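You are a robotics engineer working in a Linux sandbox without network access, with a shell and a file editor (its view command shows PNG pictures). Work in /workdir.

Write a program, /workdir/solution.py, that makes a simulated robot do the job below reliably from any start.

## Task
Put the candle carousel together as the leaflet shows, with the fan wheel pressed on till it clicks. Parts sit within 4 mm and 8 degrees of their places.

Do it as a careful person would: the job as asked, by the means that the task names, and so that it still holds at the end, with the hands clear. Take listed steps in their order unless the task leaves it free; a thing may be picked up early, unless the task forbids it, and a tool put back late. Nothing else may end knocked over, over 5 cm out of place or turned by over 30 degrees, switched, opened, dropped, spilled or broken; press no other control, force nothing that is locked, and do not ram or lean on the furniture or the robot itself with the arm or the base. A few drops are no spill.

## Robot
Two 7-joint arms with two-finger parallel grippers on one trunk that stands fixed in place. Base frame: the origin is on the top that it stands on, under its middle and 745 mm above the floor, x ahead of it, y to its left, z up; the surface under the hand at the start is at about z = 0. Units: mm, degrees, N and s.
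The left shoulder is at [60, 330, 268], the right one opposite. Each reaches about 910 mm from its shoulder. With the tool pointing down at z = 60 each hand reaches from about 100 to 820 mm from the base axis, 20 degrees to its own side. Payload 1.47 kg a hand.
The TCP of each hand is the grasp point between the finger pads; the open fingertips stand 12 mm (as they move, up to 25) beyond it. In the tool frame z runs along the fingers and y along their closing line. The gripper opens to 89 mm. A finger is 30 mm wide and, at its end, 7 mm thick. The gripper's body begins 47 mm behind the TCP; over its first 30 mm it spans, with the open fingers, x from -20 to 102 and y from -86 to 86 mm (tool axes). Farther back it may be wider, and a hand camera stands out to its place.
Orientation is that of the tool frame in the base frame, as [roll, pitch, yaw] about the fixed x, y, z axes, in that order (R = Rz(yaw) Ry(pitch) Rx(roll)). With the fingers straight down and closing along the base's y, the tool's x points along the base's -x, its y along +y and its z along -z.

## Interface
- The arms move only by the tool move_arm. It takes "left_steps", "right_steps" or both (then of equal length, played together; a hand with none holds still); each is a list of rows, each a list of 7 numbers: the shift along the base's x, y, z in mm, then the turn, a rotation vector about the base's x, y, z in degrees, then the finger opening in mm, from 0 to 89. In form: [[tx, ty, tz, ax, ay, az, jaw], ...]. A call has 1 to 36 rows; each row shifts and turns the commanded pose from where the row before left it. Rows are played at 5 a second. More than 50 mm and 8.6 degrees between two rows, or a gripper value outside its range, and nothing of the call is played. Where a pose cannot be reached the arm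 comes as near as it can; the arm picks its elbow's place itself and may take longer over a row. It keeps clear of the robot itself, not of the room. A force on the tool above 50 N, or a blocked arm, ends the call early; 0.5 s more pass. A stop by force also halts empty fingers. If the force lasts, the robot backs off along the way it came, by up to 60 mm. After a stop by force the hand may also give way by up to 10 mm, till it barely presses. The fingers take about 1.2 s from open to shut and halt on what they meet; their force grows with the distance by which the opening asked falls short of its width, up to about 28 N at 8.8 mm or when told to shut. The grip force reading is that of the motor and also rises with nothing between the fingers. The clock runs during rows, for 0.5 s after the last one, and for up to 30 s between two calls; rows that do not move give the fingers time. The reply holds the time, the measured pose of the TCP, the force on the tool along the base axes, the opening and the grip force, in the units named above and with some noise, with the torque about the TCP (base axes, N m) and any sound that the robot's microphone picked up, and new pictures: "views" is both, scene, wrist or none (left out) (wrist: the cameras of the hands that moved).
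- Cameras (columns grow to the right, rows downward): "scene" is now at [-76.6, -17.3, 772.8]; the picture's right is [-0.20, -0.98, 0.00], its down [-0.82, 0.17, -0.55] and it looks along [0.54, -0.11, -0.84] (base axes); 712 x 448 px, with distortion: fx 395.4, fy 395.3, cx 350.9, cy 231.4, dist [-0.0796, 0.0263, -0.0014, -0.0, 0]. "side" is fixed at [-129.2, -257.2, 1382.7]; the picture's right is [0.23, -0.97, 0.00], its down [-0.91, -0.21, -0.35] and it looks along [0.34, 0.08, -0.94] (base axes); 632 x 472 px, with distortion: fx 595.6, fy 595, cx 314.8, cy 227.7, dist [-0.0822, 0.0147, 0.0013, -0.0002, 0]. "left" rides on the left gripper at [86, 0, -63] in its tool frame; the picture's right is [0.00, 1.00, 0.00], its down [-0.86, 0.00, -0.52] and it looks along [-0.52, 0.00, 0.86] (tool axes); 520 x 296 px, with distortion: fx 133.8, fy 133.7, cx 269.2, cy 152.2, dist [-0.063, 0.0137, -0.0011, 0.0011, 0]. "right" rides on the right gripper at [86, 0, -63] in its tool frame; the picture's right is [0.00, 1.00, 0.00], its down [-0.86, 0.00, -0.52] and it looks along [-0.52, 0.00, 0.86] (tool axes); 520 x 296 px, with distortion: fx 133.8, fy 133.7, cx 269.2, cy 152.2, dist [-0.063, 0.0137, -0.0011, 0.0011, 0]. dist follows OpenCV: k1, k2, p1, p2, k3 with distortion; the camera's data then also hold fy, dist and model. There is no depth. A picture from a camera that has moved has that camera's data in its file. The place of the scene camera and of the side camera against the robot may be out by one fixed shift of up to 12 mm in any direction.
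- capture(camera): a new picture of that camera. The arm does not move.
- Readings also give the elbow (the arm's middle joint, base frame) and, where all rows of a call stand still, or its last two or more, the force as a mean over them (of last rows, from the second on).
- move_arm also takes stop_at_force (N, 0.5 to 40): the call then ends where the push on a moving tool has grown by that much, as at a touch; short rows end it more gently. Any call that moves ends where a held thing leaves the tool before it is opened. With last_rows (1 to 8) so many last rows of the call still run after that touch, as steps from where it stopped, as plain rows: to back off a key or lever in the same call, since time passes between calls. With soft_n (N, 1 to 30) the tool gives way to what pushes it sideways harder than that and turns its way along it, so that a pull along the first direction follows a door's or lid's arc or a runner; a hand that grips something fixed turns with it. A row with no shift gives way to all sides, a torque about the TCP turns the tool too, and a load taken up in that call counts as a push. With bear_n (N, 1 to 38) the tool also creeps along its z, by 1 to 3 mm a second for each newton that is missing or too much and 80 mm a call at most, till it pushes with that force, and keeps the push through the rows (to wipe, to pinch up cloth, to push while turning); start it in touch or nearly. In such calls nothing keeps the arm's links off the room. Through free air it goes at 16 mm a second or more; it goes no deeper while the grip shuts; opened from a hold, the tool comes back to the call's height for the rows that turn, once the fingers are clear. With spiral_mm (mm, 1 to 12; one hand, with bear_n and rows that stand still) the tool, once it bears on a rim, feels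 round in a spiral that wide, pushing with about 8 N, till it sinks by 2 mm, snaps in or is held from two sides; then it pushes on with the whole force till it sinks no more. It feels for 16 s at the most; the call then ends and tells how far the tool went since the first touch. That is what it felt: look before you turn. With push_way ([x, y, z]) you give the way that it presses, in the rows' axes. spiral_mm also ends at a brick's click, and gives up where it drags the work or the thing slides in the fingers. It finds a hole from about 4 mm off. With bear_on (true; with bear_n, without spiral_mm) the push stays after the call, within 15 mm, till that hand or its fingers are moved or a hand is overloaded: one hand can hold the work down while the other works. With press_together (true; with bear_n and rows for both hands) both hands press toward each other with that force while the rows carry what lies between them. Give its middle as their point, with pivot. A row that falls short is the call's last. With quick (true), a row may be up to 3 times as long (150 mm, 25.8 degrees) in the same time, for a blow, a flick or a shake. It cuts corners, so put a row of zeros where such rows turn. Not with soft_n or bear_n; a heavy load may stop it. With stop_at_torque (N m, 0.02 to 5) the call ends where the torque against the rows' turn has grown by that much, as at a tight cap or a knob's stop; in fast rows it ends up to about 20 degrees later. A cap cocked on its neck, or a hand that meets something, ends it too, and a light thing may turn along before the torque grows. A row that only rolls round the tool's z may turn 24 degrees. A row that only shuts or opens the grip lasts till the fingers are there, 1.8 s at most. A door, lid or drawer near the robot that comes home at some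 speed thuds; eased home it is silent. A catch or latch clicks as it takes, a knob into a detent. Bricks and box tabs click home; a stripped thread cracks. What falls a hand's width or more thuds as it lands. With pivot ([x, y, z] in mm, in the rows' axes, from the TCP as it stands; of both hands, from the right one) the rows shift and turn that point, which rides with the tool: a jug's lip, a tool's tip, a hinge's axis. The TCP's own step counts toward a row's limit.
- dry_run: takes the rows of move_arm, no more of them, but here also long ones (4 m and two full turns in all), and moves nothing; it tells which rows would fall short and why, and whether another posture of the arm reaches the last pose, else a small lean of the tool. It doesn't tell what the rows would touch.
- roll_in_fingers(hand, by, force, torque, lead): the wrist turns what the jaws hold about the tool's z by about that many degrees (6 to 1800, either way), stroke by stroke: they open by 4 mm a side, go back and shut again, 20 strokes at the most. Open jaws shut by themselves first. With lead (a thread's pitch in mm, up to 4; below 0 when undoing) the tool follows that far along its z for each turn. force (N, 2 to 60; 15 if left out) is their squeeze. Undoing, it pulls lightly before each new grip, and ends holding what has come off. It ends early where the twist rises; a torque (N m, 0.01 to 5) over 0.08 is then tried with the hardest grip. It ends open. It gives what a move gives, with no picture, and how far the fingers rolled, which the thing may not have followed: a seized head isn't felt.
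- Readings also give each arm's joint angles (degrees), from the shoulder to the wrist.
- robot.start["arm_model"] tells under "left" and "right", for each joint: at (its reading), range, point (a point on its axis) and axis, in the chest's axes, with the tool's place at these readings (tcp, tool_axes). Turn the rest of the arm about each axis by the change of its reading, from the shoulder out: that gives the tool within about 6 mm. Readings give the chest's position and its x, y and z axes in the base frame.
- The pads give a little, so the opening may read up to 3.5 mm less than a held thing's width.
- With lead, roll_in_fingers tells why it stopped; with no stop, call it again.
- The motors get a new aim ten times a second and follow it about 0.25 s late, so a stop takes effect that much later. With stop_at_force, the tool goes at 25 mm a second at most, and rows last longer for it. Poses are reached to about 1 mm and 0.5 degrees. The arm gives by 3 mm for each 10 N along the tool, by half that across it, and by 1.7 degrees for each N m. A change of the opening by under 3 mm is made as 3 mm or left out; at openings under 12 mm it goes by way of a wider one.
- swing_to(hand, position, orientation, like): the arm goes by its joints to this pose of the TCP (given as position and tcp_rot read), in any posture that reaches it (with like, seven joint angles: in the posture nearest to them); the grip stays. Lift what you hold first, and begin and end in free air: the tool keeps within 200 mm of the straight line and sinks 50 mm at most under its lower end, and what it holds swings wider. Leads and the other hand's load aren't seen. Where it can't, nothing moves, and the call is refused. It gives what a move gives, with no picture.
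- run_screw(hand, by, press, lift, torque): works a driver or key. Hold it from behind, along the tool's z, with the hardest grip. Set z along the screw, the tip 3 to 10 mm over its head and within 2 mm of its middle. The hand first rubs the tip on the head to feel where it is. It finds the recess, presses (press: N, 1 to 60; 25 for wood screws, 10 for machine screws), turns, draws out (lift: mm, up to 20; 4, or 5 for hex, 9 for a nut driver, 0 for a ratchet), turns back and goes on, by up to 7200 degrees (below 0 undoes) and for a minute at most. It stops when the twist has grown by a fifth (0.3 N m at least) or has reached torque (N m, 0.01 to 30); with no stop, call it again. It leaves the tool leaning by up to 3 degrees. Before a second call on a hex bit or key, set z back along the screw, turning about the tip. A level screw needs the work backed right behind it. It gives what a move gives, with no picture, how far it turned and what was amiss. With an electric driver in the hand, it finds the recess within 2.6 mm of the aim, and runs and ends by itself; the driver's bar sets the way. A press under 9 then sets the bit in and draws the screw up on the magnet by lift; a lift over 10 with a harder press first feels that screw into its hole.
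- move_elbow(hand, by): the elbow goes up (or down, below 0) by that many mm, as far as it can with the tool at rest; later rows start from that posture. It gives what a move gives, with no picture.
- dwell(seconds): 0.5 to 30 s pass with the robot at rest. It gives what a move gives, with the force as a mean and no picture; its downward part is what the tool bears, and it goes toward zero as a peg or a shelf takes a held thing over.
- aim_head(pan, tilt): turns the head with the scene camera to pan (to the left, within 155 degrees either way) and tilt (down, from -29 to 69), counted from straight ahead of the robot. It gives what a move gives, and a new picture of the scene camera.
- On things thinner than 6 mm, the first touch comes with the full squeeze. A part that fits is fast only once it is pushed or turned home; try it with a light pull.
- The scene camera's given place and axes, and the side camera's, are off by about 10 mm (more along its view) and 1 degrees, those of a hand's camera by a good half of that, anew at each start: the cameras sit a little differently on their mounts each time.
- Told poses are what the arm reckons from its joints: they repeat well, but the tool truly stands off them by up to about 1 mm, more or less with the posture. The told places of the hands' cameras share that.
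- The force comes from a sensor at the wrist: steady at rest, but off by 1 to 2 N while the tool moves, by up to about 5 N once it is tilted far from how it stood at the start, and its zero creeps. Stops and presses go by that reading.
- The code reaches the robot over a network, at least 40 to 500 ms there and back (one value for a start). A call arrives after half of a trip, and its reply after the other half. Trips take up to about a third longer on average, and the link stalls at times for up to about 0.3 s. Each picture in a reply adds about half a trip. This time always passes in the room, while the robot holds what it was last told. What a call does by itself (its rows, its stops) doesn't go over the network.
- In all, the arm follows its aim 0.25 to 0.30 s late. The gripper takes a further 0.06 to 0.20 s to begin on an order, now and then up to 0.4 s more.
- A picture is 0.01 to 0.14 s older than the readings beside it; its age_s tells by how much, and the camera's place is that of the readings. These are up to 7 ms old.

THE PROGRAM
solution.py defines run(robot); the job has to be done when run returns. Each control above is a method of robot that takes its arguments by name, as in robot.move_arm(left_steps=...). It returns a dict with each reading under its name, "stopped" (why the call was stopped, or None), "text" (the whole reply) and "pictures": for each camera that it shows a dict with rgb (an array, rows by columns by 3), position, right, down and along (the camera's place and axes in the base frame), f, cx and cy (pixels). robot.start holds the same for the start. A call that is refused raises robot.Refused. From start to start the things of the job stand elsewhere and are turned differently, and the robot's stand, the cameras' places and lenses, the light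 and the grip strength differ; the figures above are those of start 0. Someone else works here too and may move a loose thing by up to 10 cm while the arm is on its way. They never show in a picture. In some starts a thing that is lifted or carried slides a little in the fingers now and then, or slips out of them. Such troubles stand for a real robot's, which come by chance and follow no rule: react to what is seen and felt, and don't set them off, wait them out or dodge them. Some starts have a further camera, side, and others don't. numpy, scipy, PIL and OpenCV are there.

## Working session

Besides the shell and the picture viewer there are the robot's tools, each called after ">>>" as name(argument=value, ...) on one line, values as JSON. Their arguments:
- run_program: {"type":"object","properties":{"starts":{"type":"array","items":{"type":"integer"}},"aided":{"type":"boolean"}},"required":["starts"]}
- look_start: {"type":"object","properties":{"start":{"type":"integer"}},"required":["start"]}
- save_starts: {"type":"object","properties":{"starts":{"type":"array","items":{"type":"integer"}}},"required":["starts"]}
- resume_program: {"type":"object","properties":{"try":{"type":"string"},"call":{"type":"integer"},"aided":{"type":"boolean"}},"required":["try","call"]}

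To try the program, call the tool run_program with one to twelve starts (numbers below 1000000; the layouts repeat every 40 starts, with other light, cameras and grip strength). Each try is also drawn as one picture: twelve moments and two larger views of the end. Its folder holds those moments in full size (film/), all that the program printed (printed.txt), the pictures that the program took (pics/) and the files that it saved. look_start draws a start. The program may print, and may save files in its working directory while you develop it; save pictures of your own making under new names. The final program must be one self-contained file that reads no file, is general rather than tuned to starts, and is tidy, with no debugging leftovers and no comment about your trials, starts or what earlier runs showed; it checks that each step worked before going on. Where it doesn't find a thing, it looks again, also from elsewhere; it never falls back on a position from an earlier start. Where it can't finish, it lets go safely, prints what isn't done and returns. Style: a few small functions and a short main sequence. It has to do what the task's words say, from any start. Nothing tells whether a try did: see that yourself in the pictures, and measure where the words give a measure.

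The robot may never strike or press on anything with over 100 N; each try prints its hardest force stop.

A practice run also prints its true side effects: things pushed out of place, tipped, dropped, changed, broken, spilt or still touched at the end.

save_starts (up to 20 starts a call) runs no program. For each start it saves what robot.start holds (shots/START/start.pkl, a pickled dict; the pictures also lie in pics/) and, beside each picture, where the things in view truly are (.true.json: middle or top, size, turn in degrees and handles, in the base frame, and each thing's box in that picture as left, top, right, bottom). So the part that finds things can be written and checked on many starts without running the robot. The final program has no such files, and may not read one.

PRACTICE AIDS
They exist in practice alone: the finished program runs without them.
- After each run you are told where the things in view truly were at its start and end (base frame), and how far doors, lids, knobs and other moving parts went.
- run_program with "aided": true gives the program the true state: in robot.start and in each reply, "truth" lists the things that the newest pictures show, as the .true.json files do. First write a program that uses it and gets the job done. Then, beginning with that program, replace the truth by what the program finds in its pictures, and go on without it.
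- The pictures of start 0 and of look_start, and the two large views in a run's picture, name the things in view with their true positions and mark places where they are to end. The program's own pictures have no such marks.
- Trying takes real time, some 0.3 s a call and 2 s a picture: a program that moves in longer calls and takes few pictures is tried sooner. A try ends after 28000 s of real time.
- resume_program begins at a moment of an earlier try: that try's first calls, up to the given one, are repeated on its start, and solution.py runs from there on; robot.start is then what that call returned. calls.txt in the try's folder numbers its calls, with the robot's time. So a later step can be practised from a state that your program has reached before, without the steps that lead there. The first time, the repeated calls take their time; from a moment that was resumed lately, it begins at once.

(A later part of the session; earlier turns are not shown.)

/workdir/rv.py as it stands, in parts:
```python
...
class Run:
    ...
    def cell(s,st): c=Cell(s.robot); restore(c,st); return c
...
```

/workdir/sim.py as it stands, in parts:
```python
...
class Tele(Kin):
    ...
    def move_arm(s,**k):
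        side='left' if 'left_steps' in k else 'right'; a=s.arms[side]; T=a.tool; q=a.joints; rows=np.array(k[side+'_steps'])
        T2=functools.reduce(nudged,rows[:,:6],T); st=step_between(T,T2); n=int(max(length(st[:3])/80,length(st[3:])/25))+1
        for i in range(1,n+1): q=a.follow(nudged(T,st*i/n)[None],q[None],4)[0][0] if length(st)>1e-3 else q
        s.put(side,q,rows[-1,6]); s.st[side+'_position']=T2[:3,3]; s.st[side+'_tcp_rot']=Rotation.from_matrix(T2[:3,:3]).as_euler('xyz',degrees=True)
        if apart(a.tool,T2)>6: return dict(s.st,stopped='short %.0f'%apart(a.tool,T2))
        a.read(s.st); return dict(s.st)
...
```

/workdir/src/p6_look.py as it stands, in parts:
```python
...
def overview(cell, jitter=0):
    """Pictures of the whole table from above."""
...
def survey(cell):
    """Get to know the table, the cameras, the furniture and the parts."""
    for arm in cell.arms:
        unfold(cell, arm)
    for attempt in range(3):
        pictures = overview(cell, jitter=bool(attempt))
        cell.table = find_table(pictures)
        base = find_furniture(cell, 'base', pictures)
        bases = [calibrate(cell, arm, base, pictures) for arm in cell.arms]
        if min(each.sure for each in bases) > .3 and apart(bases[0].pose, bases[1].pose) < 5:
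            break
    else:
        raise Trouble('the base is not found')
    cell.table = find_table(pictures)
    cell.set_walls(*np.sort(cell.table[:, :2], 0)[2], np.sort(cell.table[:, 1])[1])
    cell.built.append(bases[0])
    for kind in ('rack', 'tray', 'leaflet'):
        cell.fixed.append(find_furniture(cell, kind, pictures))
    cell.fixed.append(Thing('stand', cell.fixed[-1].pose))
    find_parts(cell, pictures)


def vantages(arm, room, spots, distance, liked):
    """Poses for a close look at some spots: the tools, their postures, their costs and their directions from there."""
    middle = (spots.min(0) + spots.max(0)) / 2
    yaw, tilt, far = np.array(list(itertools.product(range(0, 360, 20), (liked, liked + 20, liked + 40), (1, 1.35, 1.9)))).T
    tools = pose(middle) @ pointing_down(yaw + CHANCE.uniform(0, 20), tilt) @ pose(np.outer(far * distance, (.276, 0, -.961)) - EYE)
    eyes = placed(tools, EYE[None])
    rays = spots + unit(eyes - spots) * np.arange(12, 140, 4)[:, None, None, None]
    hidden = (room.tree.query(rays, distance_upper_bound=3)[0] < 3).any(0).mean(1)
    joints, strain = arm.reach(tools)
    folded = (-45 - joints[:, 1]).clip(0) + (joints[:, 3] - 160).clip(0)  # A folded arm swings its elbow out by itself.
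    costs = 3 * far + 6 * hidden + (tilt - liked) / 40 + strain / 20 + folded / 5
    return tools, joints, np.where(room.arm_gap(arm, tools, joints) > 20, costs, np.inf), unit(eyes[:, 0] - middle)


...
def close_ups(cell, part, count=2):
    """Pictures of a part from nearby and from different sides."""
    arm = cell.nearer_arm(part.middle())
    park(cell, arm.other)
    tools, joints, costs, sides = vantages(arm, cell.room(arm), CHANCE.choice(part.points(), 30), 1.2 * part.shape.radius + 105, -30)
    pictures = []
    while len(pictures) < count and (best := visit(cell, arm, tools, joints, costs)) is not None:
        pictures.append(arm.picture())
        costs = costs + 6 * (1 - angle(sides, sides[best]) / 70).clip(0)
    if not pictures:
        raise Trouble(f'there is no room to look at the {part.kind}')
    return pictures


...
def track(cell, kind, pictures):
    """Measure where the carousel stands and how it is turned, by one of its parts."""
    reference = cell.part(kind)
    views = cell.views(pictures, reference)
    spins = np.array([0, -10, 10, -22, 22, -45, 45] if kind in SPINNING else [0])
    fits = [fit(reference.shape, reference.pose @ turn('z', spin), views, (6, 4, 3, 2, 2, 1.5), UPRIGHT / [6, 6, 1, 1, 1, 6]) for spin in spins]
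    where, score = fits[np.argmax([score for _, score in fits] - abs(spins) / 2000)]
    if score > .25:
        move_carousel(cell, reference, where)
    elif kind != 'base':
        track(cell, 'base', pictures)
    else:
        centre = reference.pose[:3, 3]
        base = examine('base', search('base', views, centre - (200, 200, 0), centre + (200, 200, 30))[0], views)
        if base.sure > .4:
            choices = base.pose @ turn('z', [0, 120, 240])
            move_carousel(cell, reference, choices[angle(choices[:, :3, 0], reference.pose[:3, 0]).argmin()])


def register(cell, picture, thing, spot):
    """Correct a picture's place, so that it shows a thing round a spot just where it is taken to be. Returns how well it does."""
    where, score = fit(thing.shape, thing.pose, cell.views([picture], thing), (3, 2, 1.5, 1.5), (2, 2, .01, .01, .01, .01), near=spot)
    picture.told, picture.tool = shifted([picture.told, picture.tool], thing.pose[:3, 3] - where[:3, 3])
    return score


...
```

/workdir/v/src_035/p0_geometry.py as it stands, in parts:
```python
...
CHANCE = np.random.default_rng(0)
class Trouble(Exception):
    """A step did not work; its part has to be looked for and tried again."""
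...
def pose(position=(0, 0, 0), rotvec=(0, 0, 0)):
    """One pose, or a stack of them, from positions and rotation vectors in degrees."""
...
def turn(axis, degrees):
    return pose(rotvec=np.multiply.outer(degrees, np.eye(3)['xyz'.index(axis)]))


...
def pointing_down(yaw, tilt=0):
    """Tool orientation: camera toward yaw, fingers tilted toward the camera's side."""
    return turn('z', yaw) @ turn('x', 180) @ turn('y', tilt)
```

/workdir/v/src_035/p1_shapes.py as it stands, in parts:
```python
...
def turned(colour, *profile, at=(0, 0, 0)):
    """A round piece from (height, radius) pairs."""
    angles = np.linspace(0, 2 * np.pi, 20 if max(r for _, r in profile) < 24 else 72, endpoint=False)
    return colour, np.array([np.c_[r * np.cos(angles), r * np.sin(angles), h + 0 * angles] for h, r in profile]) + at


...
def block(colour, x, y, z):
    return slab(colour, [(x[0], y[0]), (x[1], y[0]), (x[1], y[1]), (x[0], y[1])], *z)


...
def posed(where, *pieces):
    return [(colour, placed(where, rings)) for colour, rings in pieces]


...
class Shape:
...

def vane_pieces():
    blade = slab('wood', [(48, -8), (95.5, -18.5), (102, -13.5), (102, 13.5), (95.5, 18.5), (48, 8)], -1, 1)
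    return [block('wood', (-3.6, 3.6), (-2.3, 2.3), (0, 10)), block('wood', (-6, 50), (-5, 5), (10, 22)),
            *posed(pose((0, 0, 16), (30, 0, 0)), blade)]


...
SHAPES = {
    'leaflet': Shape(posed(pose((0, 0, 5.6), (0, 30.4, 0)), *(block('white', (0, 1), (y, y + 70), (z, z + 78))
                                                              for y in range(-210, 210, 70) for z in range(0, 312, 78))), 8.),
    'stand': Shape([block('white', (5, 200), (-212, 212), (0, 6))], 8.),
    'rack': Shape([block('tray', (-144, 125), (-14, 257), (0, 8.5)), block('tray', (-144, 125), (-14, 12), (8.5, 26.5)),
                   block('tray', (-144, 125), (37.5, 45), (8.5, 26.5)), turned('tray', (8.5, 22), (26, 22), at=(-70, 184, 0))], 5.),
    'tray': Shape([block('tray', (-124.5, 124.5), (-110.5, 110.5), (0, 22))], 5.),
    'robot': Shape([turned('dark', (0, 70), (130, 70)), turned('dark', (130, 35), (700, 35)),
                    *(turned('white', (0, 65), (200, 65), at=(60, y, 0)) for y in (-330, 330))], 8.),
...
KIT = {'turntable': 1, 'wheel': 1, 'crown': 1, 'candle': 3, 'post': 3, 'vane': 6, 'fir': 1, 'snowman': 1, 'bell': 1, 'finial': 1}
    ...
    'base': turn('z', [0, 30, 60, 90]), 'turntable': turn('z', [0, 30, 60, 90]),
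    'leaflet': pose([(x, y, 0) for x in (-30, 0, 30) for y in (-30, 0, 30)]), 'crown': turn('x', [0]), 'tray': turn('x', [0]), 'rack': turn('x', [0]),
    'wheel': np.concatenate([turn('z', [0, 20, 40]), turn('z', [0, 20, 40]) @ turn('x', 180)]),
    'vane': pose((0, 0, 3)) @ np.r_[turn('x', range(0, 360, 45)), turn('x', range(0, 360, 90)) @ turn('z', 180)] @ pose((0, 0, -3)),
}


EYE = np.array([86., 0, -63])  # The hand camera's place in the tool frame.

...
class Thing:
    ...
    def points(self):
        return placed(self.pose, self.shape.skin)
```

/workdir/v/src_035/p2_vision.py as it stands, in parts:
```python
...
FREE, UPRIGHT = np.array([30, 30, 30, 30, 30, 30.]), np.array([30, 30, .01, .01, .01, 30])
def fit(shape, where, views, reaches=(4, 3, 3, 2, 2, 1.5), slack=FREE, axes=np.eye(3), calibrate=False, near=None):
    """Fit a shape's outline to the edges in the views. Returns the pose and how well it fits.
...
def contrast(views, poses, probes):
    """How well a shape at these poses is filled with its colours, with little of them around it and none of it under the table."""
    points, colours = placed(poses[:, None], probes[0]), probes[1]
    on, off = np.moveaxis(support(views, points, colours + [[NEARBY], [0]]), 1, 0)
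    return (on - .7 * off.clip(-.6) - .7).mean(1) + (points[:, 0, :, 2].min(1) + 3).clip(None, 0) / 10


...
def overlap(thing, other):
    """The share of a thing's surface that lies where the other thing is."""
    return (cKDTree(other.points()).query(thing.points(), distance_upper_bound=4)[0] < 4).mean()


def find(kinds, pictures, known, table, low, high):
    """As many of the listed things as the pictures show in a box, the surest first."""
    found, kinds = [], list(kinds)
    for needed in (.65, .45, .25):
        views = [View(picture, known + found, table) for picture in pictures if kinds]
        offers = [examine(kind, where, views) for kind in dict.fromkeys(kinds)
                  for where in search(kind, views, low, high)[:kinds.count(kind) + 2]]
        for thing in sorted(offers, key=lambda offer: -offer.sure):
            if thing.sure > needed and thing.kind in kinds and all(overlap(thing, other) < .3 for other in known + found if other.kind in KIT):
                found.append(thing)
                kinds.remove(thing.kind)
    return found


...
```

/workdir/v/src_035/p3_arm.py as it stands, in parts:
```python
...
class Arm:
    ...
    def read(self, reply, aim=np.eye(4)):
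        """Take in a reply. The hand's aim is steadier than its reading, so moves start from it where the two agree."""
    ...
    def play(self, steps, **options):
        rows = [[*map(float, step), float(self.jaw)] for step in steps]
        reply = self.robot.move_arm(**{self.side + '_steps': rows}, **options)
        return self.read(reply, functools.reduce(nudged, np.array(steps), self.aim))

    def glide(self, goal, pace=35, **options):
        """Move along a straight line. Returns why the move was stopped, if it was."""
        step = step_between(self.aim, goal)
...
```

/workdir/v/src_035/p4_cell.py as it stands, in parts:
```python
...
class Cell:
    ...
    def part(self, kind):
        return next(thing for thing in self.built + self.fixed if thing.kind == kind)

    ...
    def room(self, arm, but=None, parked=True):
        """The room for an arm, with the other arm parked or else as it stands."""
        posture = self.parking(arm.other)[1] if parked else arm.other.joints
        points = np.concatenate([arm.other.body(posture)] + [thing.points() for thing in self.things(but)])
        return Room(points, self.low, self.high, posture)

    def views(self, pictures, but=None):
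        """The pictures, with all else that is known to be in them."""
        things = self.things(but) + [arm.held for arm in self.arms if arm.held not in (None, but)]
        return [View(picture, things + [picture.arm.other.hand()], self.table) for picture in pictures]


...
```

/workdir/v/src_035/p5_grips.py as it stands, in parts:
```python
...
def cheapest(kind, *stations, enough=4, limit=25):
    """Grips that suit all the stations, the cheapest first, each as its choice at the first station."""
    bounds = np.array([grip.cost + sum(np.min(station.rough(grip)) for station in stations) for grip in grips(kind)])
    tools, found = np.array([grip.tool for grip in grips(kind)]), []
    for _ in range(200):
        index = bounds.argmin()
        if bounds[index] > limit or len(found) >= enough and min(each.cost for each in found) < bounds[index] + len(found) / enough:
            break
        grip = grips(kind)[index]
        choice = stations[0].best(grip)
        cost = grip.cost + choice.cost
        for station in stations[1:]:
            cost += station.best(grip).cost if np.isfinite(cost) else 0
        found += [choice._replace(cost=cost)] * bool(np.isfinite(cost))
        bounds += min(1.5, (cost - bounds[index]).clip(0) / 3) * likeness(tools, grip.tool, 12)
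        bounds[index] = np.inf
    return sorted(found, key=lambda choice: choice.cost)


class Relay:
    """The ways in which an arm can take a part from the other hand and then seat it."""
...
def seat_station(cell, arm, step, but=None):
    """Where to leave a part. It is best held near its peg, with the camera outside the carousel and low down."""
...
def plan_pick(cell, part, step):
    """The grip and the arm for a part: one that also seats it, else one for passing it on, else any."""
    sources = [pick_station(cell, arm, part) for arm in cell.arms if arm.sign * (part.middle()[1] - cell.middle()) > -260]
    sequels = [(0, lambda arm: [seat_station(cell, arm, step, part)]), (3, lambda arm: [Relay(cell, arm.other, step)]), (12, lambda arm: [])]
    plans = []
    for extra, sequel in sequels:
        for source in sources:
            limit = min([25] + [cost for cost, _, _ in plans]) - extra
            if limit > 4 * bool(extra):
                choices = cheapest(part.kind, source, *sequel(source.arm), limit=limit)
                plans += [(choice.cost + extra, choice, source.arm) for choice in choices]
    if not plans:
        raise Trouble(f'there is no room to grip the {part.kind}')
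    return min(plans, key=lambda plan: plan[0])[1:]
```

```bash
cd /workdir; cat src/p7_work.py; cat src/x_dev.py
```

```text
# ---------------------------------------------------------------- handling

def take(cell, arm, part, choice):
    """Shut the fingers on a part, after a last look at it."""
    grip, tool, planned = choice.grip, choice.frame @ choice.grip.tool, part.pose
    travel(cell, arm, backed(tool, grip.standoff), choice.joints)
    arm.set_jaw(grip.width + TAKING)
    pictures, slack = [arm.picture()], (4, 4, .3, .3, .3, 3)
    if arm.other.held:
        pictures, slack = pictures + [arm.other.picture()], (4, 4, 4, 6, 6, 6)
        measure_held(cell, arm.other, pictures)
    where, score = fit(part.shape, part.pose, cell.views(pictures, part), (5, 4, 3, 2, 2, 1.5), slack)
    if score < .2 or length(step_between(planned, where) * [1, 1, 1, .6, .6, .6]) > 10:
        raise Trouble(f'the {part.kind} is not where it was')
    tool = where @ inverse(planned) @ tool
    arm.approach(backed(tool, grip.standoff - 22))
    arm.glide(tool, pace=3, stop_at_force=5)
    if apart(arm.tool, tool) < 3.5:
        arm.set_jaw(0)
    if arm.jaw or not -5 < arm.width - grip.width < 5:
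        width = arm.width
        arm.set_jaw(grip.width + TAKING)
        arm.glide(backed(tool, grip.standoff), pace=10)
        raise Trouble(f'the fingers missed the {part.kind}: they stood at {width:.0f} mm')
    arm.grip = grip._replace(width=max(arm.width, grip.width - 1.5))
    arm.hold(part, tool @ inverse(grip.tool))


def let_go(arm):
    """Open the fingers and draw them off the part."""
    arm.held = None
    arm.set_jaw(arm.grip.width + LEAVING + 1)
    arm.glide(backed(arm.aim, arm.grip.standoff), pace=10)


def ways_into_the_open(cell, part):
    """Shifts along the table that take a part away from the things beside it, the best first."""
    points, around = CHANCE.choice(part.points(), 150), np.concatenate([thing.points() for thing in cell.things(part)])
    plan = Room(around[around[:, 2] > points[:, 2].min() + 4] * FLAT, (120, cell.low[1], -np.inf), cell.high)
    shifts = np.concatenate([ring(distance, 0, range(0, 360, 15))[:, :3, 3] for distance in range(40, 250, 40)])
    shifts = shifts @ cell.part('rack').pose[:3, :3].T
    gaps = plan.gap((points * FLAT + np.linspace(0, shifts, 25)[:, :, None])[..., None, :])
    merits = gaps.mean(2) + gaps.min(2) - 200 * np.maximum.accumulate((gaps < 3).mean(2))
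    gains = merits[-1] - merits[0] - length(shifts) / 10
    return shifts[np.argsort(-gains)[:min(20, (gains > 0).sum())]]


def pushes(arm, room, part, shift, count=4000):
    """Poses with one fingertip just behind a part, for pushing it by this shift: the tools, their postures and their costs."""
    way, own, quarters = unit(shift), Room(part.points()), CHANCE.integers(4, size=count)
    tips = CHANCE.choice(part.points(), count) - 16 * way - 3 * UP + CHANCE.uniform(-12, 12, (count, 3)) * FLAT
    fingers = pose(tips, CHANCE.normal(0, 15, (count, 3)) * FLAT) @ pointing_down(bearing(way) + 90 * quarters)
    tools = fingers @ pose((0, CHANCE.choice([-1, 1]) * (PUSHING / 2 + 3), -tip_reach(PUSHING)))
    costs = abs(np.cross(tips - part.middle(), way)[:, 2]) / 8 - quarters % 2
    behind = (placed(tools, hand_corners(PUSHING))[..., 2].min(1) > 2) & (own.hand_gap(tools, PUSHING) > 3)
    bites = sum(own.hand_gap(shifted(tools[behind], 12 * way + height * UP), PUSHING) == 0 for height in (2.5, 5, 8))
    tools, costs = tools[behind][bites > 0], (costs[behind] - bites)[bites > 0]
    if not len(tools):
        return [], [], []
    joints, strain = arm.reach(tools)
    last, end_strain = arm.follow(shifted(tools, shift), joints, 10)
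    gaps = [room.hand_gap(shifted(tools, done), PUSHING) for done in np.linspace(0, shift, int(length(shift) / 25) + 2)]
    gaps = np.min([*gaps, room.link_gap(arm, joints), room.link_gap(arm, last)], 0)
    return tools, joints, np.where(gaps > 1.5, costs + (strain + end_strain) / 40 - gaps.clip(0, 6) / 2, np.inf)


def shove(cell, part):
    """Push a part that lies hemmed in into the open."""
    arm = cell.nearer_arm(part.middle())
    for shift in ways_into_the_open(cell, part) if angle(part.pose[:3, 2], UP) > 20 else ():
        tools, joints, costs = pushes(arm, cell.room(arm, part), part, shift)
        if min(costs, default=np.inf) < 2:
            park(cell, arm.other)
            arm.set_jaw(PUSHING)
            best = visit(cell, arm, raised(tools, 35), joints, costs)
            if best is not None and not arm.glide(tools[best], pace=3, stop_at_force=4):
                arm.glide(shifted(tools[best], shift), pace=5, stop_at_force=6)
                part.pose = shifted(part.pose, (arm.tool - tools[best])[:3, 3] * FLAT)
                arm.glide(shifted(arm.aim, 40 * UP - 4 * unit(shift)), pace=10)
            return


def pick_up(cell, part, step):
    try:
        choice, arm = plan_pick(cell, part, step)
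        park(cell, arm.other)
        take(cell, arm, part, choice)
    except Trouble:
        shove(cell, part)
        raise
    if arm.glide(raised(arm.aim, LIFT), pace=4, stop_at_force=12):
        let_go(arm)
        raise Trouble(f'the {part.kind} is stuck')


def random_frames(arm, tilts, low, high, count=3000):
    """Poses of a held part with the tool in a box, tilted toward the other arm's side."""
    heading, tilt, yaw = CHANCE.uniform((-130, tilts[0], 0), (-50, tilts[1], 360), (count, 3)).T
    tools = pose(CHANCE.uniform(low, high, (count, 3))) @ turn('z', arm.sign * heading) @ turn('y', -tilt) @ pointing_down(yaw)
    return tools @ inverse(arm.grip.tool)


def meetings(cell, giver, choice):
    """Places for the hands to meet, off the carousel: the giver's poses and postures, their costs, and the taker's choices."""
    taker, part = giver.other, giver.held
    frames = random_frames(giver, (10, 95), (170, cell.middle() - 330, 170), (480, cell.middle() + 330, 340))
    turns = choice.frame[CHANCE.choice(len(choice.frame), len(frames))]
    gives, takes = frames @ giver.grip.tool, frames @ turns @ choice.grip.tool
    near = (1 - length(frames[:, :2, 3] - cell.part('base').pose[:2, 3]) / 220).clip(0)
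    shared = 2 * near + frames[:, 2, 3] / 200 + taker.sign * takes[:, 1, 2]
    leans = (angle(gives[:, :3, 2], -UP) / 45) ** 2 + (angle(takes[:, :3, 2], -UP) / 45) ** 2
    best = np.argsort(shared + leans)[:250]
    best = best[np.argsort(shared[best] + leans[best] + (giver.reach(gives[best])[1] + taker.reach(takes[best])[1]) / 20)[:36]]
    giving, postures = Station(giver, cell.room(giver), frames[best], LEAVING, LIFT).rate(giver.grip)
    taking, joints = Station(taker, cell.room(taker), (frames @ turns)[best], TAKING, LIFT).rate(choice.grip)
    crowded = cell.room(giver).gap(placed(frames[best], part.shape.skin[::5])) < 30
    choices = [choice._replace(frame=frame, joints=posture) for frame, posture in zip((frames @ turns)[best], joints)]
    return gives[best], postures, shared[best] + giving + taking + 9 * crowded, choices


def hand_over(cell, giver, step):
    """Pass the part to the other hand, which takes it so that it can be seated. If it cannot, the part is laid down."""
    taker, part = giver.other, giver.held
    choice = Relay(cell, taker, step).best(giver.grip)
    if choice.grip is None:
        put_down(cell, giver)
        raise Trouble(f'the other hand cannot take the {part.kind}')
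    park(cell, taker)
    tools, postures, costs, choices = meetings(cell, giver, choice)
    meeting = visit(cell, giver, tools, postures, costs)
    if meeting is None:
        raise Trouble('there is no place for the hands to meet')
    take(cell, taker, part, choices[meeting])
    let_go(giver)
    park(cell, giver)


def put_down(cell, arm):
    """Lay the held part on its side on a free spot of the table, or lower it where it is if there is none."""
    shape, room = arm.held.shape, cell.room(arm)
    frames = random_frames(arm, (-45, 45), (130, cell.low[1] + 170, 0), (500, cell.high[1] - 170, 0))
    frames[:, 2, 3] += 2 - placed(frames, shape.corners[::3])[..., 2].min(1)
    middles = placed(frames, shape.middle[None])[:, 0]
    dislike = middles[:, 2] / 10 - 3 * abs(frames[:, 2, 1]) + (shape.radius + 60 - room.tree.query(middles)[0]).clip(0) / 10
    costs, joints = Station(arm, room, frames, LEAVING, LIFT, lambda tools: dislike).rate(arm.grip)
    attempt(park, cell, arm.other)
    visit(cell, arm, raised(frames @ arm.grip.tool, LIFT), joints, costs)
    arm.glide(raised(arm.aim, -lowest(arm, arm.aim) - 5), pace=2.5, stop_at_force=4)
    let_go(arm)


# ---------------------------------------------------------------- seating

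def pecks(tool):
    """Offsets at which to feel for a hole, the likeliest first. The hand's camera is least sure along its own view."""
    grid = np.array([(1.8 * (i + j % 2 / 2), 1.5 * j, 0) for i in range(-4, 5) for j in range(-2, 3)])
    return placed(turn('z', bearing(tool[:3, 1]) + 90), grid[np.argsort(length(grid * (1, 1.7, 0)))])


def hover(cell, arm, step):
    """Bring the held part over a free seat and measure both. Returns the seat and the arms that see it, or None if the grip will not do."""
    for _ in range(4):
        choice = seat_station(cell, arm, step, arm.held).best(arm.grip)
        if choice.cost > 9:
            return None
        seated = choice.frame @ arm.grip.tool
        go(cell, arm, raised(seated, step.depth + HOVER), choice.joints)
        arms = watchers(cell, arm, raised(choice.frame, step.depth)[:3, 3], seated)
        seat = sight(cell, arms, step, choice.frame)
        if length(step_between(raised(seat, step.depth + HOVER), arm.held.pose)) < 8:
            return seat, arms
    raise Trouble(f'the {step.kind} does not come to rest over its seat')


def sight(cell, arms, step, seat):
    """Measure the first arm's part against its seat. Returns the seat."""
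    pictures, parent = [arm.picture() for arm in arms], cell.part(step.parent)
    seat = inverse(parent.pose) @ seat
    track(cell, step.parent, pictures)
    seat = parent.pose @ seat
    if max([register(cell, picture, parent, raised(seat, step.depth)[:3, 3]) for picture in pictures]) < .22:
        raise Trouble(f'the {step.parent} is not seen in its place')
    measure_held(cell, arms[0], pictures)
    return seat


def lower(arm, seat, depth):
    """Lower the held part till it rests; once it is in, give way to the hole. Returns its height over the seat."""
    part = arm.held
    arm.glide(raised(arm.aim, seat[2, 3] - 3 - part.pose[2, 3]), pace=1, stop_at_force=3)
    height = part.pose[2, 3] - seat[2, 3]
    if height > depth + 1.5:  # It has met the rim early, so it sits lower in the fingers than was thought.
        arm.hold(part, raised(part.pose, depth - height))
    elif 1.5 < height < depth - 1:
        arm.play(np.zeros((12, 6)), bear_n=5, soft_n=1.5, push_way=[0, 0, -1])
    return part.pose[2, 3] - seat[2, 3]


def feel_peg(arm, seat, depth):
    """A vane looks much the same either way up. If its peg points down, it touches the hub beside the socket."""
    beside = seat @ pose((6, 0, 0)) @ arm.grip.tool
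    arm.approach(raised(beside, depth + HOVER - 6))
    touched = arm.glide(raised(beside, 3), pace=1.5, stop_at_force=3)
    arm.glide(raised(beside, depth + HOVER - 6), pace=10)
    if not touched:
        arm.hold(arm.held, arm.held.pose @ pose((0, 0, 32), (180, 0, 0)))
        raise Trouble('the vane is upside down')


def insert(cell, arms, step, seat):
    """Feel the held part into its seat, with a new look whenever some pecks have failed."""
    arm = arms[0]
    for count in (1, 7, 23):
        clearance = HOVER - 6
        for offset in pecks(arm.tool)[:count]:
            arm.approach(shifted(seat, offset + (step.depth + clearance) * UP) @ arm.grip.tool)
            height, clearance = lower(arm, seat, step.depth), 4
            if height < min(step.depth / 2 - 1, 4):
                return
            arm.glide(raised(arm.aim, step.depth + clearance - height), pace=10)
        arm.glide(raised(seat, step.depth + HOVER) @ arm.grip.tool)
        seat = sight(cell, arms, step, seat)
    raise Trouble(f'the {step.kind} does not go in')


def is_seated(cell, part):
    """Count a part as built if it sits in one of its seats."""
    for seat in seats_under(cell, part):
        cell.loose.remove(part)
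        cell.built.append(Thing(part.kind, seat))
        return True
    return False


def confirm(cell, arms, step, part):
    """Look at a part that was just let go. If it is not clearly seated, it is the next to get a closer look."""
    pictures = [arm.picture() for arm in arms]
    track(cell, step.parent, pictures)
    cell.loose.remove(part)
    views = cell.views(pictures)
    seen = levelled(examine(part.kind, part.pose, views), views)
    cell.loose.insert(0, seen)
    if not (len(arms) > 1 and is_seated(cell, seen)):
        cell.loose[0] = part


def mount(cell, step):
    """One go at putting a part into its place, from wherever the last go has left things."""
    if not cell.holder():
        part = locate(cell, step.kind)
        if is_seated(cell, part):
            return
        pick_up(cell, part, step)
    for _ in range(3):
        arm, part = cell.holder(), cell.holder().held
        if ready := hover(cell, arm, step):
            seat, arms = ready
            if step.kind == 'vane':
                feel_peg(arm, seat, step.depth)
            insert(cell, arms, step, seat)
            let_go(arm)
            return confirm(cell, arms, step, part)
        hand_over(cell, arm, step)
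    raise Trouble(f'no hand can seat the {step.kind}')


def press_wheel(cell):
    """Press on the hub with shut fingers until the wheel clicks."""
    arm = cell.nearer_arm(cell.part('wheel').middle())
    on_hub = pointing_down(-90 * arm.sign) @ pose((0, 0, -tip_reach(0)))
    go(cell, arm, shifted(on_hub, cell.part('wheel').pose[:3, 3] + 40 * UP))
    arm.set_jaw(0)
    track(cell, 'wheel', [arm.picture()])
    hub = shifted(on_hub, cell.part('wheel').pose[:3, 3])
    arm.approach(raised(hub, 8))
    arm.rest()
    zero, clicks = arm.force, arm.clicks
    arm.glide(raised(hub, -5), pace=1.5, stop_at_force=4)
    for _ in range(30):
        if arm.clicks > clicks or (arm.force - zero)[2] > 38:
            break
        drift = .6 * step_between(arm.tool, hub)[:2]
        arm.play([[*drift, -1.5, 0, 0, 0], np.zeros(6), np.zeros(6)])
    arm.glide(raised(hub, 15), pace=3)
    arm.glide(raised(hub, 50))
    if arm.clicks == clicks:
        raise Trouble('the wheel did not click')


# ---------------------------------------------------------------- the job

def assemble(cell, step):
    """Do one step of the leaflet. A part that keeps giving trouble is put down and taken anew."""
    troubles = 0
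    for _ in range(2 * len(step.seats) + 16):
        if not free_seats(cell, step):
            return step.kind != 'wheel' or any(attempt(press_wheel, cell) for _ in range(3))
        worked = attempt(mount, cell, step)
        for arm in cell.arms:
            arm.setbacks = [] if worked else arm.setbacks + [arm.goal]
        troubles = troubles + 1 if cell.holder() else 0
        if troubles > 2:
            attempt(put_down, cell, cell.holder())
    return False


def run(robot):
    cell = Cell(robot)
    steps = list(STEPS)
    if attempt(survey, cell):
        while steps and assemble(cell, steps[0]):
            steps.pop(0)
    if cell.holder():
        attempt(put_down, cell, cell.holder())
    for arm in cell.arms:
        attempt(park, cell, arm)
    print('Not done: ' + ', '.join(step.kind for step in steps) if steps else 'The carousel is complete.')


# ======== development only
import pickle, time, traceback, os
np.set_printoptions(suppress=True,precision=1,linewidth=200)
def ypr(T): return np.r_[T[:3,3],Rotation.from_matrix(T[:3,:3]).as_euler('xyz',degrees=True)]
class Dev: calls=0; pics=0; depth=0; log=None; data=None; t0=time.time(); cell=None; cpu={}
def note(*a):
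    Dev.log.write('%4d %4.0f %s%s\n'%(Dev.calls,time.time()-Dev.t0,'  '*Dev.depth,' '.join(map(str,a)))); Dev.log.flush()
def dump(*rec): pickle.dump(rec,Dev.data); Dev.data.flush()
def snap(cell):
    T=lambda L:[(t.kind,t.pose.copy(),t.sure) for t in L]
    return dict(fixed=T(cell.fixed),built=T(cell.built),loose=T(cell.loose),table=cell.table,low=cell.low.copy(),high=cell.high.copy(),
      extra={k:v for k,v in vars(cell).items() if isinstance(v,(bool,int,float))},
      arms=[dict(mount_error=a.mount_error,table_colour=a.table_colour,jaw=a.jaw,tool=a.tool,joints=a.joints,width=a.width,clicks=a.clicks,grip=a.grip and tuple(a.grip),held=cell.loose.index(a.held) if a.held in cell.loose else None) for a in cell.arms])
def restore(cell,s,live=False):
    for k in('fixed','built','loose'): setattr(cell,k,[Thing(*t) for t in s[k]])
    cell.table=s['table']; cell.set_walls(*s['high'][:2],s['low'][1]); vars(cell).update(s['extra'])
    for a,d in zip(cell.arms,s['arms']):
        vars(a).update({k:v for k,v in d.items() if not(live and k in('tool','joints','width'))}); a.grip=d['grip'] and Grip(*d['grip']); a.held=None if d['held'] is None else cell.loose[d['held']]
class Proxy:
    def __init__(s,r): s.r=r; s.start=r.start; s.Refused=r.Refused
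    def __getattr__(s,n):
        def f(**k):
            try: rep=getattr(s.r,n)(**k)
            except s.r.Refused as e: Dev.calls+=1; note('REFUSED',n,e); raise
            Dev.calls+=1; Dev.last=rep
            if time.time()-Dev.t0>CAP: raise RuntimeError('out of time')
            if rep['stopped'] and not(k.get('stop_at_force') and 'left' not in rep['stopped'][5:]): note('stopped:',n,rep['stopped'][:150])
            for l in rep['text'].split('\n'):
                if 'heard' in l or 'leant' in l or 'touch' in l[:60] and not l.startswith('stopped'): note(l)
            dump('call',Dev.calls,n,k,[(rep[x+'_joint angles'],rep[x+'_position'],rep[x+'_tcp_rot']) for x in('left','right')],rep['stopped'],[l for l in rep['text'].split('\n') if ':' not in l])
            return rep
        return f
def show(v):
    if isinstance(v,Thing): return '%s%s s%.2f'%(v.kind,ypr(v.pose),v.sure)
    if isinstance(v,Arm): return v.side[0].upper()
    if isinstance(v,Step): return v.kind
    if isinstance(v,Choice): g=v.grip; return 'cost %.1f w%.0f tip%s z%s lean %.0f'%(v.cost,g.width,placed(g.tool,np.array([[0,0,tip_reach(g.width)]]))[0],g.tool[:3,2],angle((v.frame@g.tool)[:3,2],-UP))
    if isinstance(v,np.ndarray) and v.shape==(4,4): return str(ypr(v))
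    if isinstance(v,(float,np.floating)): return '%.2f'%v
    if isinstance(v,(str,bool)): return str(v)
    if isinstance(v,(list,tuple)) and len(v)<30: return ' '.join(filter(None,map(show,v[-3:] if len(v)>5 and isinstance(v[0],Thing) and v[0].kind=='robot' else v)))
    return ''
def traced(name,state=False,quiet=False):
    g=globals(); f=g[name]
    def w(*a,**k):
        if state: dump('state',name,Dev.calls,Dev.pics,snap(Dev.cell))
        t=time.process_time(); args=show(a)
        if not quiet: note(name,args); Dev.depth+=1
        try: r=f(*a,**k)
        except Trouble as e: note('!!',name,e); raise
        finally: Dev.depth-=not quiet; Dev.cpu[name]=Dev.cpu.get(name,0)+time.process_time()-t
        if quiet==1 or (not quiet and show(r)): note(name+' '+args if quiet else '','->',show(r))
        return r
    g[name]=w
_pic=Arm.picture
def picture(a):
    p=_pic(a); d=dict(Dev.last['pictures'][a.side]); rgb=d.pop('rgb'); Dev.pics+=1; p.n=Dev.pics
    dump('pic',Dev.pics,Dev.calls,a.side,d,cv2.imencode('.png',np.asarray(rgb,np.uint8))[1],snap(Dev.cell),Dev.last.get('truth')); note('picture',Dev.pics,show(a),ypr(a.tool),versus()); return p
def versus():
    a=Dev.cell.holder()
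    if not a or not Dev.last.get('truth'): return ''
    mid=placed(a.held.pose,np.array([[-12*(a.held.kind=='crown'),0,0]])+a.held.shape.middle)[0]
    ts=sorted([t for t in Dev.last['truth'] if a.held.kind in t['name']],key=lambda t:length(t['centre']-mid))
    return 'TRUTH %s tilt %d/%.0f'%((ts[0]['centre']-mid)@a.tool[:3,:3],ts[0]['tilt'],angle(a.held.pose[:3,2],UP)) if ts and a.held.kind!='crown' and length(ts[0]['centre']-mid)<40 else ''
Arm.picture=picture
_fit=fit
def fit(shape,where,views,*a,**k):
    r=_fit(shape,where,views,*a,**k); import sys; who=sys._getframe(1).f_code.co_name
    if who in('take','register','calibrate'): note('fit',who,step_between(where@pose(shape.middle),r[0]@pose(shape.middle)),'%.2f'%r[1])
    return r
_hold=Arm.hold
def hold(a,part,where): s=step_between(part.pose@pose(part.shape.middle),where@pose(part.shape.middle)); _hold(a,part,where); note('hold',show(a),'w%.1f'%a.width,(s.reshape(2,3)@a.tool[:3,:3]).ravel(),versus())
Arm.hold=hold
_read=Arm.read
def read(a,reply,aim=np.eye(4)):
    r=_read(a,reply,aim)
    if aim[2,3] and not reply['stopped'] and apart(aim,a.tool)>4: note('SHORT',show(a),step_between(aim,a.tool),a.joints)
    return r
Arm.read=read
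_rb=Router.roundabout
def roundabout(s,e,n): t=time.process_time(); r=_rb(s,e,n); note('roundabout',show(s.arm),len(e),len(n),r and len(r[1]),'%.1fs'%(time.process_time()-t)); return r
Router.roundabout=roundabout
_mc=move_carousel
def move_carousel(cell,ref,m): note('carousel by',ref.kind,step_between(ref.pose,m)[[0,1,5]]); _mc(cell,ref,m)
_Cell=Cell
class Cell(_Cell):
    def __init__(s,r): super().__init__(r); Dev.cell=s
_run=run
RESUME=None; CAP=2400
def run(robot):
    Dev.log=open('trace.txt','w'); Dev.data=open('data.pkl','wb'); Dev.t0=time.time()
    for n in('mount','pick_up','hand_over','put_down','hover','press_wheel'): traced(n,True)
    for n in('survey','calibrate','locate','look_closer','take','insert','confirm','find_parts','shove','feel_peg'): traced(n)
    for n in('find_furniture','plan_pick','lower','measure_held','is_seated','find','levelled','watchers'): traced(n,quiet=1)
    for n in('travel','close_ups','track','examine'): traced(n,quiet=2)
    if RESUME:
        f=open(RESUME[0],'rb')
        while not((r:=pickle.load(f))[0]=='state' and r[2]==RESUME[1]): pass
        globals()['survey']=lambda cell: restore(cell,r[4],True); Dev.calls=RESUME[1]
    try: _run(Proxy(robot))
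    except Exception: note(traceback.format_exc()); print(traceback.format_exc()[-600:])
    note('cpu',{k:round(v) for k,v in Dev.cpu.items()}); print('calls',Dev.calls,'pics',Dev.pics,'real %.0f cpu %.0f'%(time.time()-Dev.t0,time.process_time()),'built',len(Dev.cell.built)-1)
```

```bash
cd /workdir; awk 'length>130{print FILENAME":"FNR": "length}' src/p?_*.py; ls runs/035_start93; ls; cat tr.sh tv.sh
```

```text
src/p1_shapes.py:104: 132
src/p1_shapes.py:143: 150
src/p1_shapes.py:145: 132
src/p2_vision.py:212: 131
src/p2_vision.py:292: 143
src/p5_grips.py:111: 132
src/p5_grips.py:196: 141
src/p6_look.py:77: 132
src/p6_look.py:102: 133
src/p6_look.py:188: 144
src/p6_look.py:204: 134
src/p7_work.py:163: 140
calls.txt
data.pkl
film
film.png
pics
printed.txt
solution.py
trace.txt
a1.py
a10.py
a11.py
a12.py
a13.py
a14.py
a15.py
a16.py
a17.py
a18.py
a19.py
a2.py
a20.py
a21.py
a22.py
a23.py
a24.py
a25.py
a26.py
a27.py
a28.py
a29.py
a3.py
a30.py
a31.py
a4.py
a5.py
a6.py
a7.py
a8.py
a9.py
base0.py
build.sh
cal0.py
cal0_left.npy
cal0_right.npy
cal1.py
cal1_left.npy
cal1_right.npy
dump.py
dv.py
e1.py
e2.py
e3.py
e4.py
e5.py
fake.py
geo.py
gs.py
kin0.py
mont.py
ortho.py
pics
runs
rv.py
shots
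sim.py
solution.py
src
st.py
start0
survey.py
t.py
t2.py
t_fin.py
t_find.py
tr.sh
tv.sh
v
#!/bin/bash
# compact trace
grep -vE "stopped: move_arm stopped in row [0-9]+ \((left|right) hand\): the force on the tool changed|  locate|pick_up|  take |look_closer|is_seated.*False|^ *[0-9]+ +[0-9]+ +-> |  hover|  insert|  confirm|picture [^T]*$" runs/$1/trace.txt | sed -E 's/ +/ /g; s/\[ /[/g; s/plan_pick [a-z]+\[[^]]*\] s[0-9.]+ [a-z]+/plan/; s/lower ([LR]) \[[^]]*\] [0-9.]*/lower/; s/(picture [0-9]+ [LR]) \[[^]]*\]/\1/; s/levelled .*->/seen/; s/find ([a-z ]*).*->/find \1->/; s/watchers ([LR]) [^-]*(-[0-9][^-]*)*->/watchers/; s/is_seated .*-> True/SEATED/; s/ -0\./ 0./g' | cut -c1-150
#!/bin/bash
# very compact trace from a pattern on
./tr.sh $1 | sed -n "/$2/,\$p" | grep -vE "fit register|watchers [LR] [LR]|carousel by|!! (mount|locate|close_ups|take|hand_over|hover|sight) |picture" | sed -E 's/^ ([0-9]+) [0-9]+/\1/; s/measure_held/mh/; s/TRUTH/T/' | awk '/lower->/{printf "%s ",$NF; next} /mh [LR] ->/{printf "mh%s ",$NF; next} {print}' | cut -c1-125
```

View /workdir/runs/035_start93/film.png

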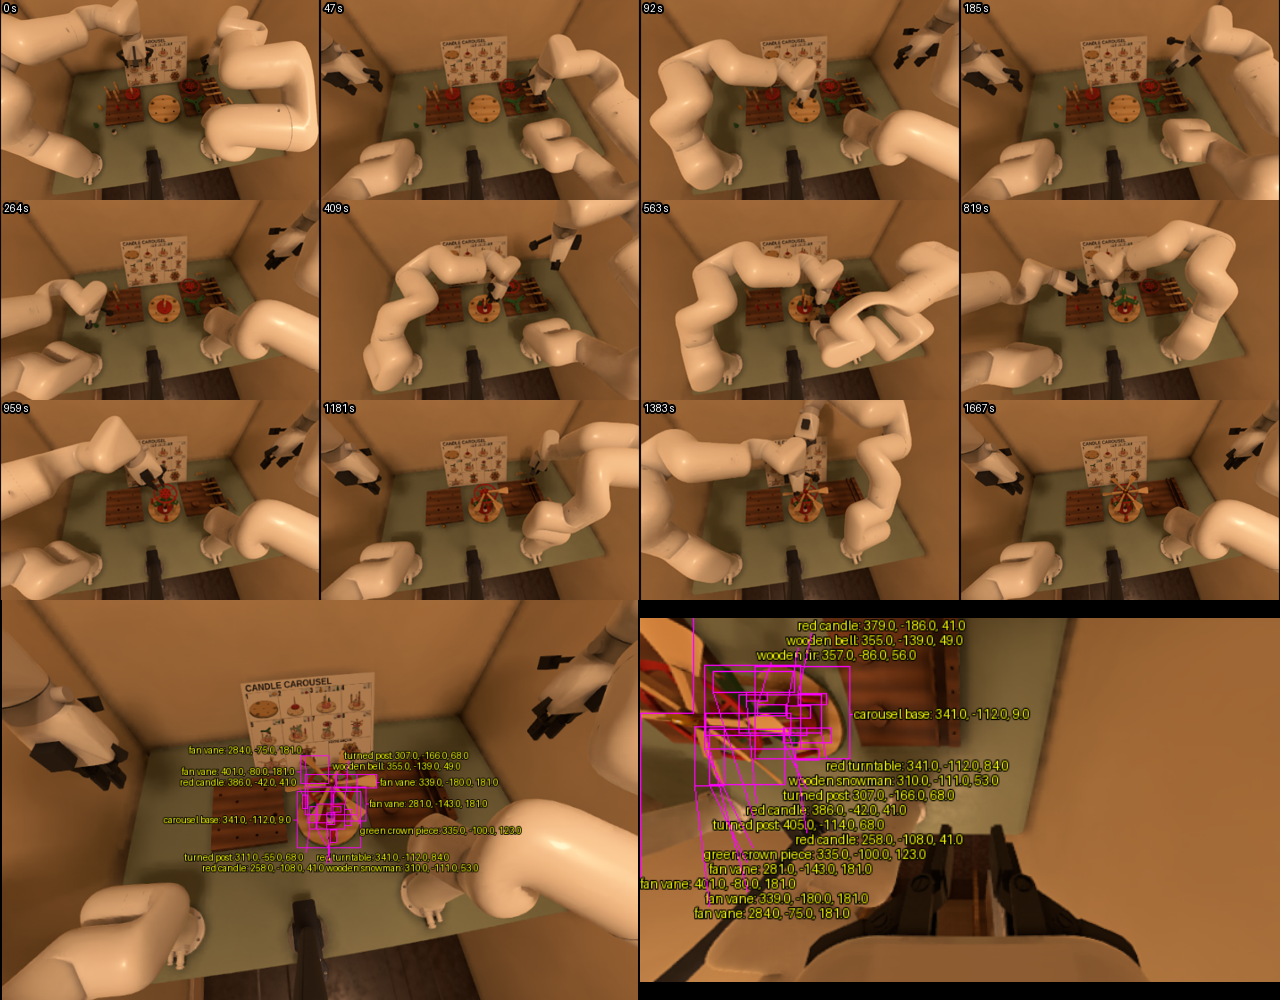

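```bash
cd /workdir; cp -r src v/src_036pre; python - <<'EOF'
import re
def sub(f,a,b):
    p='src/'+f; s=open(p).read(); assert s.count(a)==1,(f,a,s.count(a)); open(p,'w').write(s.replace(a,b))
sub('p1_shapes.py',"""    'leaflet': Shape(posed(pose((0, 0, 5.6), (0, 30.4, 0)), *(block('white', (0, 1), (y, y + 70), (z, z + 78))
                                                              for y in range(-210, 210, 70) for z in range(0, 312, 78))), 8.),
""","""    'leaflet': Shape(leaflet_pieces(), 8.),
""")
sub('p1_shapes.py',"""def vane_pieces():""","""def leaflet_pieces():
    tiles = [block('white', (0, 1), (y, y + 70), (z, z + 78)) for y in range(-210, 210, 70) for z in range(0, 312, 78)]
    return posed(pose((0, 0, 5.6), (0, 30.4, 0)), *tiles)


def vane_pieces():""")
sub('p1_shapes.py',"""                   block('tray', (-144, 125), (37.5, 45), (8.5, 26.5)), turned('tray', (8.5, 22), (26, 22), at=(-70, 184, 0))], 5.),
""","""                   block('tray', (-144, 125), (37.5, 45), (8.5, 26.5)),
                   turned('tray', (8.5, 22), (26, 22), at=(-70, 184, 0))], 5.),
""")
sub('p1_shapes.py',"""    'leaflet': pose([(x, y, 0) for x in (-30, 0, 30) for y in (-30, 0, 30)]), 'crown': turn('x', [0]), 'tray': turn('x', [0]), 'rack': turn('x', [0]),
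""","""    'crown': turn('x', [0]), 'tray': turn('x', [0]), 'rack': turn('x', [0]),
    'leaflet': pose([(x, y, 0) for x in (-30, 0, 30) for y in (-30, 0, 30)]),
""")
sub('p1_shapes.py',"""    'vane': pose((0, 0, 3)) @ np.r_[turn('x', range(0, 360, 45)), turn('x', range(0, 360, 90)) @ turn('z', 180)] @ pose((0, 0, -3)),
}


EYE""","""    'vane': (pose((0, 0, 3)) @ np.r_[turn('x', range(0, 360, 45)), turn('x', range(0, 360, 90)) @ turn('z', 180)]
             @ pose((0, 0, -3))),
}

EYE""")
sub('p2_vision.py','''    """How well a shape at these poses is filled with its colours, with little of them around it and none of it under the table."""''',
 '''    """How well a shape at these poses is filled with its colours, with little of them around it and no part under the table."""''')
sub('p2_vision.py',"""            if thing.sure > needed and thing.kind in kinds and all(overlap(thing, other) < .3 for other in known + found if other.kind in KIT):
""","""            parts = [other for other in known + found if other.kind in KIT]
            if thing.sure > needed and thing.kind in kinds and all(overlap(thing, other) < .3 for other in parts):
""")
sub('p5_grips.py',"""        if bounds[index] > limit or len(found) >= enough and min(each.cost for each in found) < bounds[index] + len(found) / enough:
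            break
""","""        content = len(found) >= enough and min(each.cost for each in found) < bounds[index] + len(found) / enough
        if content or bounds[index] > limit:
            break
""")
sub('p5_grips.py',"""    sequels = [(0, lambda arm: [seat_station(cell, arm, step, part)]), (3, lambda arm: [Relay(cell, arm.other, step)]), (12, lambda arm: [])]
""","""    sequels = [(0, lambda arm: [seat_station(cell, arm, step, part)]),
               (3, lambda arm: [Relay(cell, arm.other, step)]),
               (12, lambda arm: [])]
""")
sub('p6_look.py',"""    tools = pose(middle) @ pointing_down(yaw + CHANCE.uniform(0, 20), tilt) @ pose(np.outer(far * distance, (.276, 0, -.961)) - EYE)
""","""    retreats = pose(np.outer(far * distance, (.276, 0, -.961)) - EYE)
    tools = pose(middle) @ pointing_down(yaw + CHANCE.uniform(0, 20), tilt) @ retreats
""")
sub('p6_look.py',"""    tools, joints, costs, sides = vantages(arm, cell.room(arm), CHANCE.choice(part.points(), 30), 1.2 * part.shape.radius + 105, -30)
""","""    spots = CHANCE.choice(part.points(), 30)
    tools, joints, costs, sides = vantages(arm, cell.room(arm), spots, 1.2 * part.shape.radius + 105, -30)
""")
sub('p6_look.py',"""    fits = [fit(reference.shape, reference.pose @ turn('z', spin), views, (6, 4, 3, 2, 2, 1.5), UPRIGHT / [6, 6, 1, 1, 1, 6]) for spin in spins]
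""","""    slack = UPRIGHT / [6, 6, 1, 1, 1, 6]
    fits = [fit(reference.shape, reference.pose @ turn('z', spin), views, (6, 4, 3, 2, 2, 1.5), slack) for spin in spins]
""")
sub('p6_look.py',"""    where, score = fit(thing.shape, thing.pose, cell.views([picture], thing), (3, 2, 1.5, 1.5), (2, 2, .01, .01, .01, .01), near=spot)
""","""    views = cell.views([picture], thing)
    where, score = fit(thing.shape, thing.pose, views, (3, 2, 1.5, 1.5), (2, 2, .01, .01, .01, .01), near=spot)
""")
sub('p6_look.py',"""    for attempt in range(3):
        pictures = overview(cell, jitter=bool(attempt))
""","""    for jitter in (0, 1, 1):
        pictures = overview(cell, jitter)
""")
sub('p6_look.py',"""    for attempt in range(3):
        if attempt:
""","""    for again in range(3):
        if again:
""")
sub('p7_work.py','''    """Bring the held part over a free seat and measure both. Returns the seat and the arms that see it, or None if the grip will not do."""''',
'''    """Bring the held part over a free seat. Returns the seat and the arms that see it, or None if the grip will not do."""''')
sub('p3_arm.py',"""        reply = self.robot.move_arm(**{self.side + '_steps': rows}, **options)
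        return""","""        try:
            reply = self.robot.move_arm(**{self.side + '_steps': rows}, **options)
        except self.robot.Refused as refusal:
            raise Trouble(f'the robot refused a move: {refusal}') from refusal
        return""")
EOF
awk 'length>130{print FILENAME":"FNR": "length}' src/p?_*.py; ./build.sh
```

```text
1872 solution.py
```

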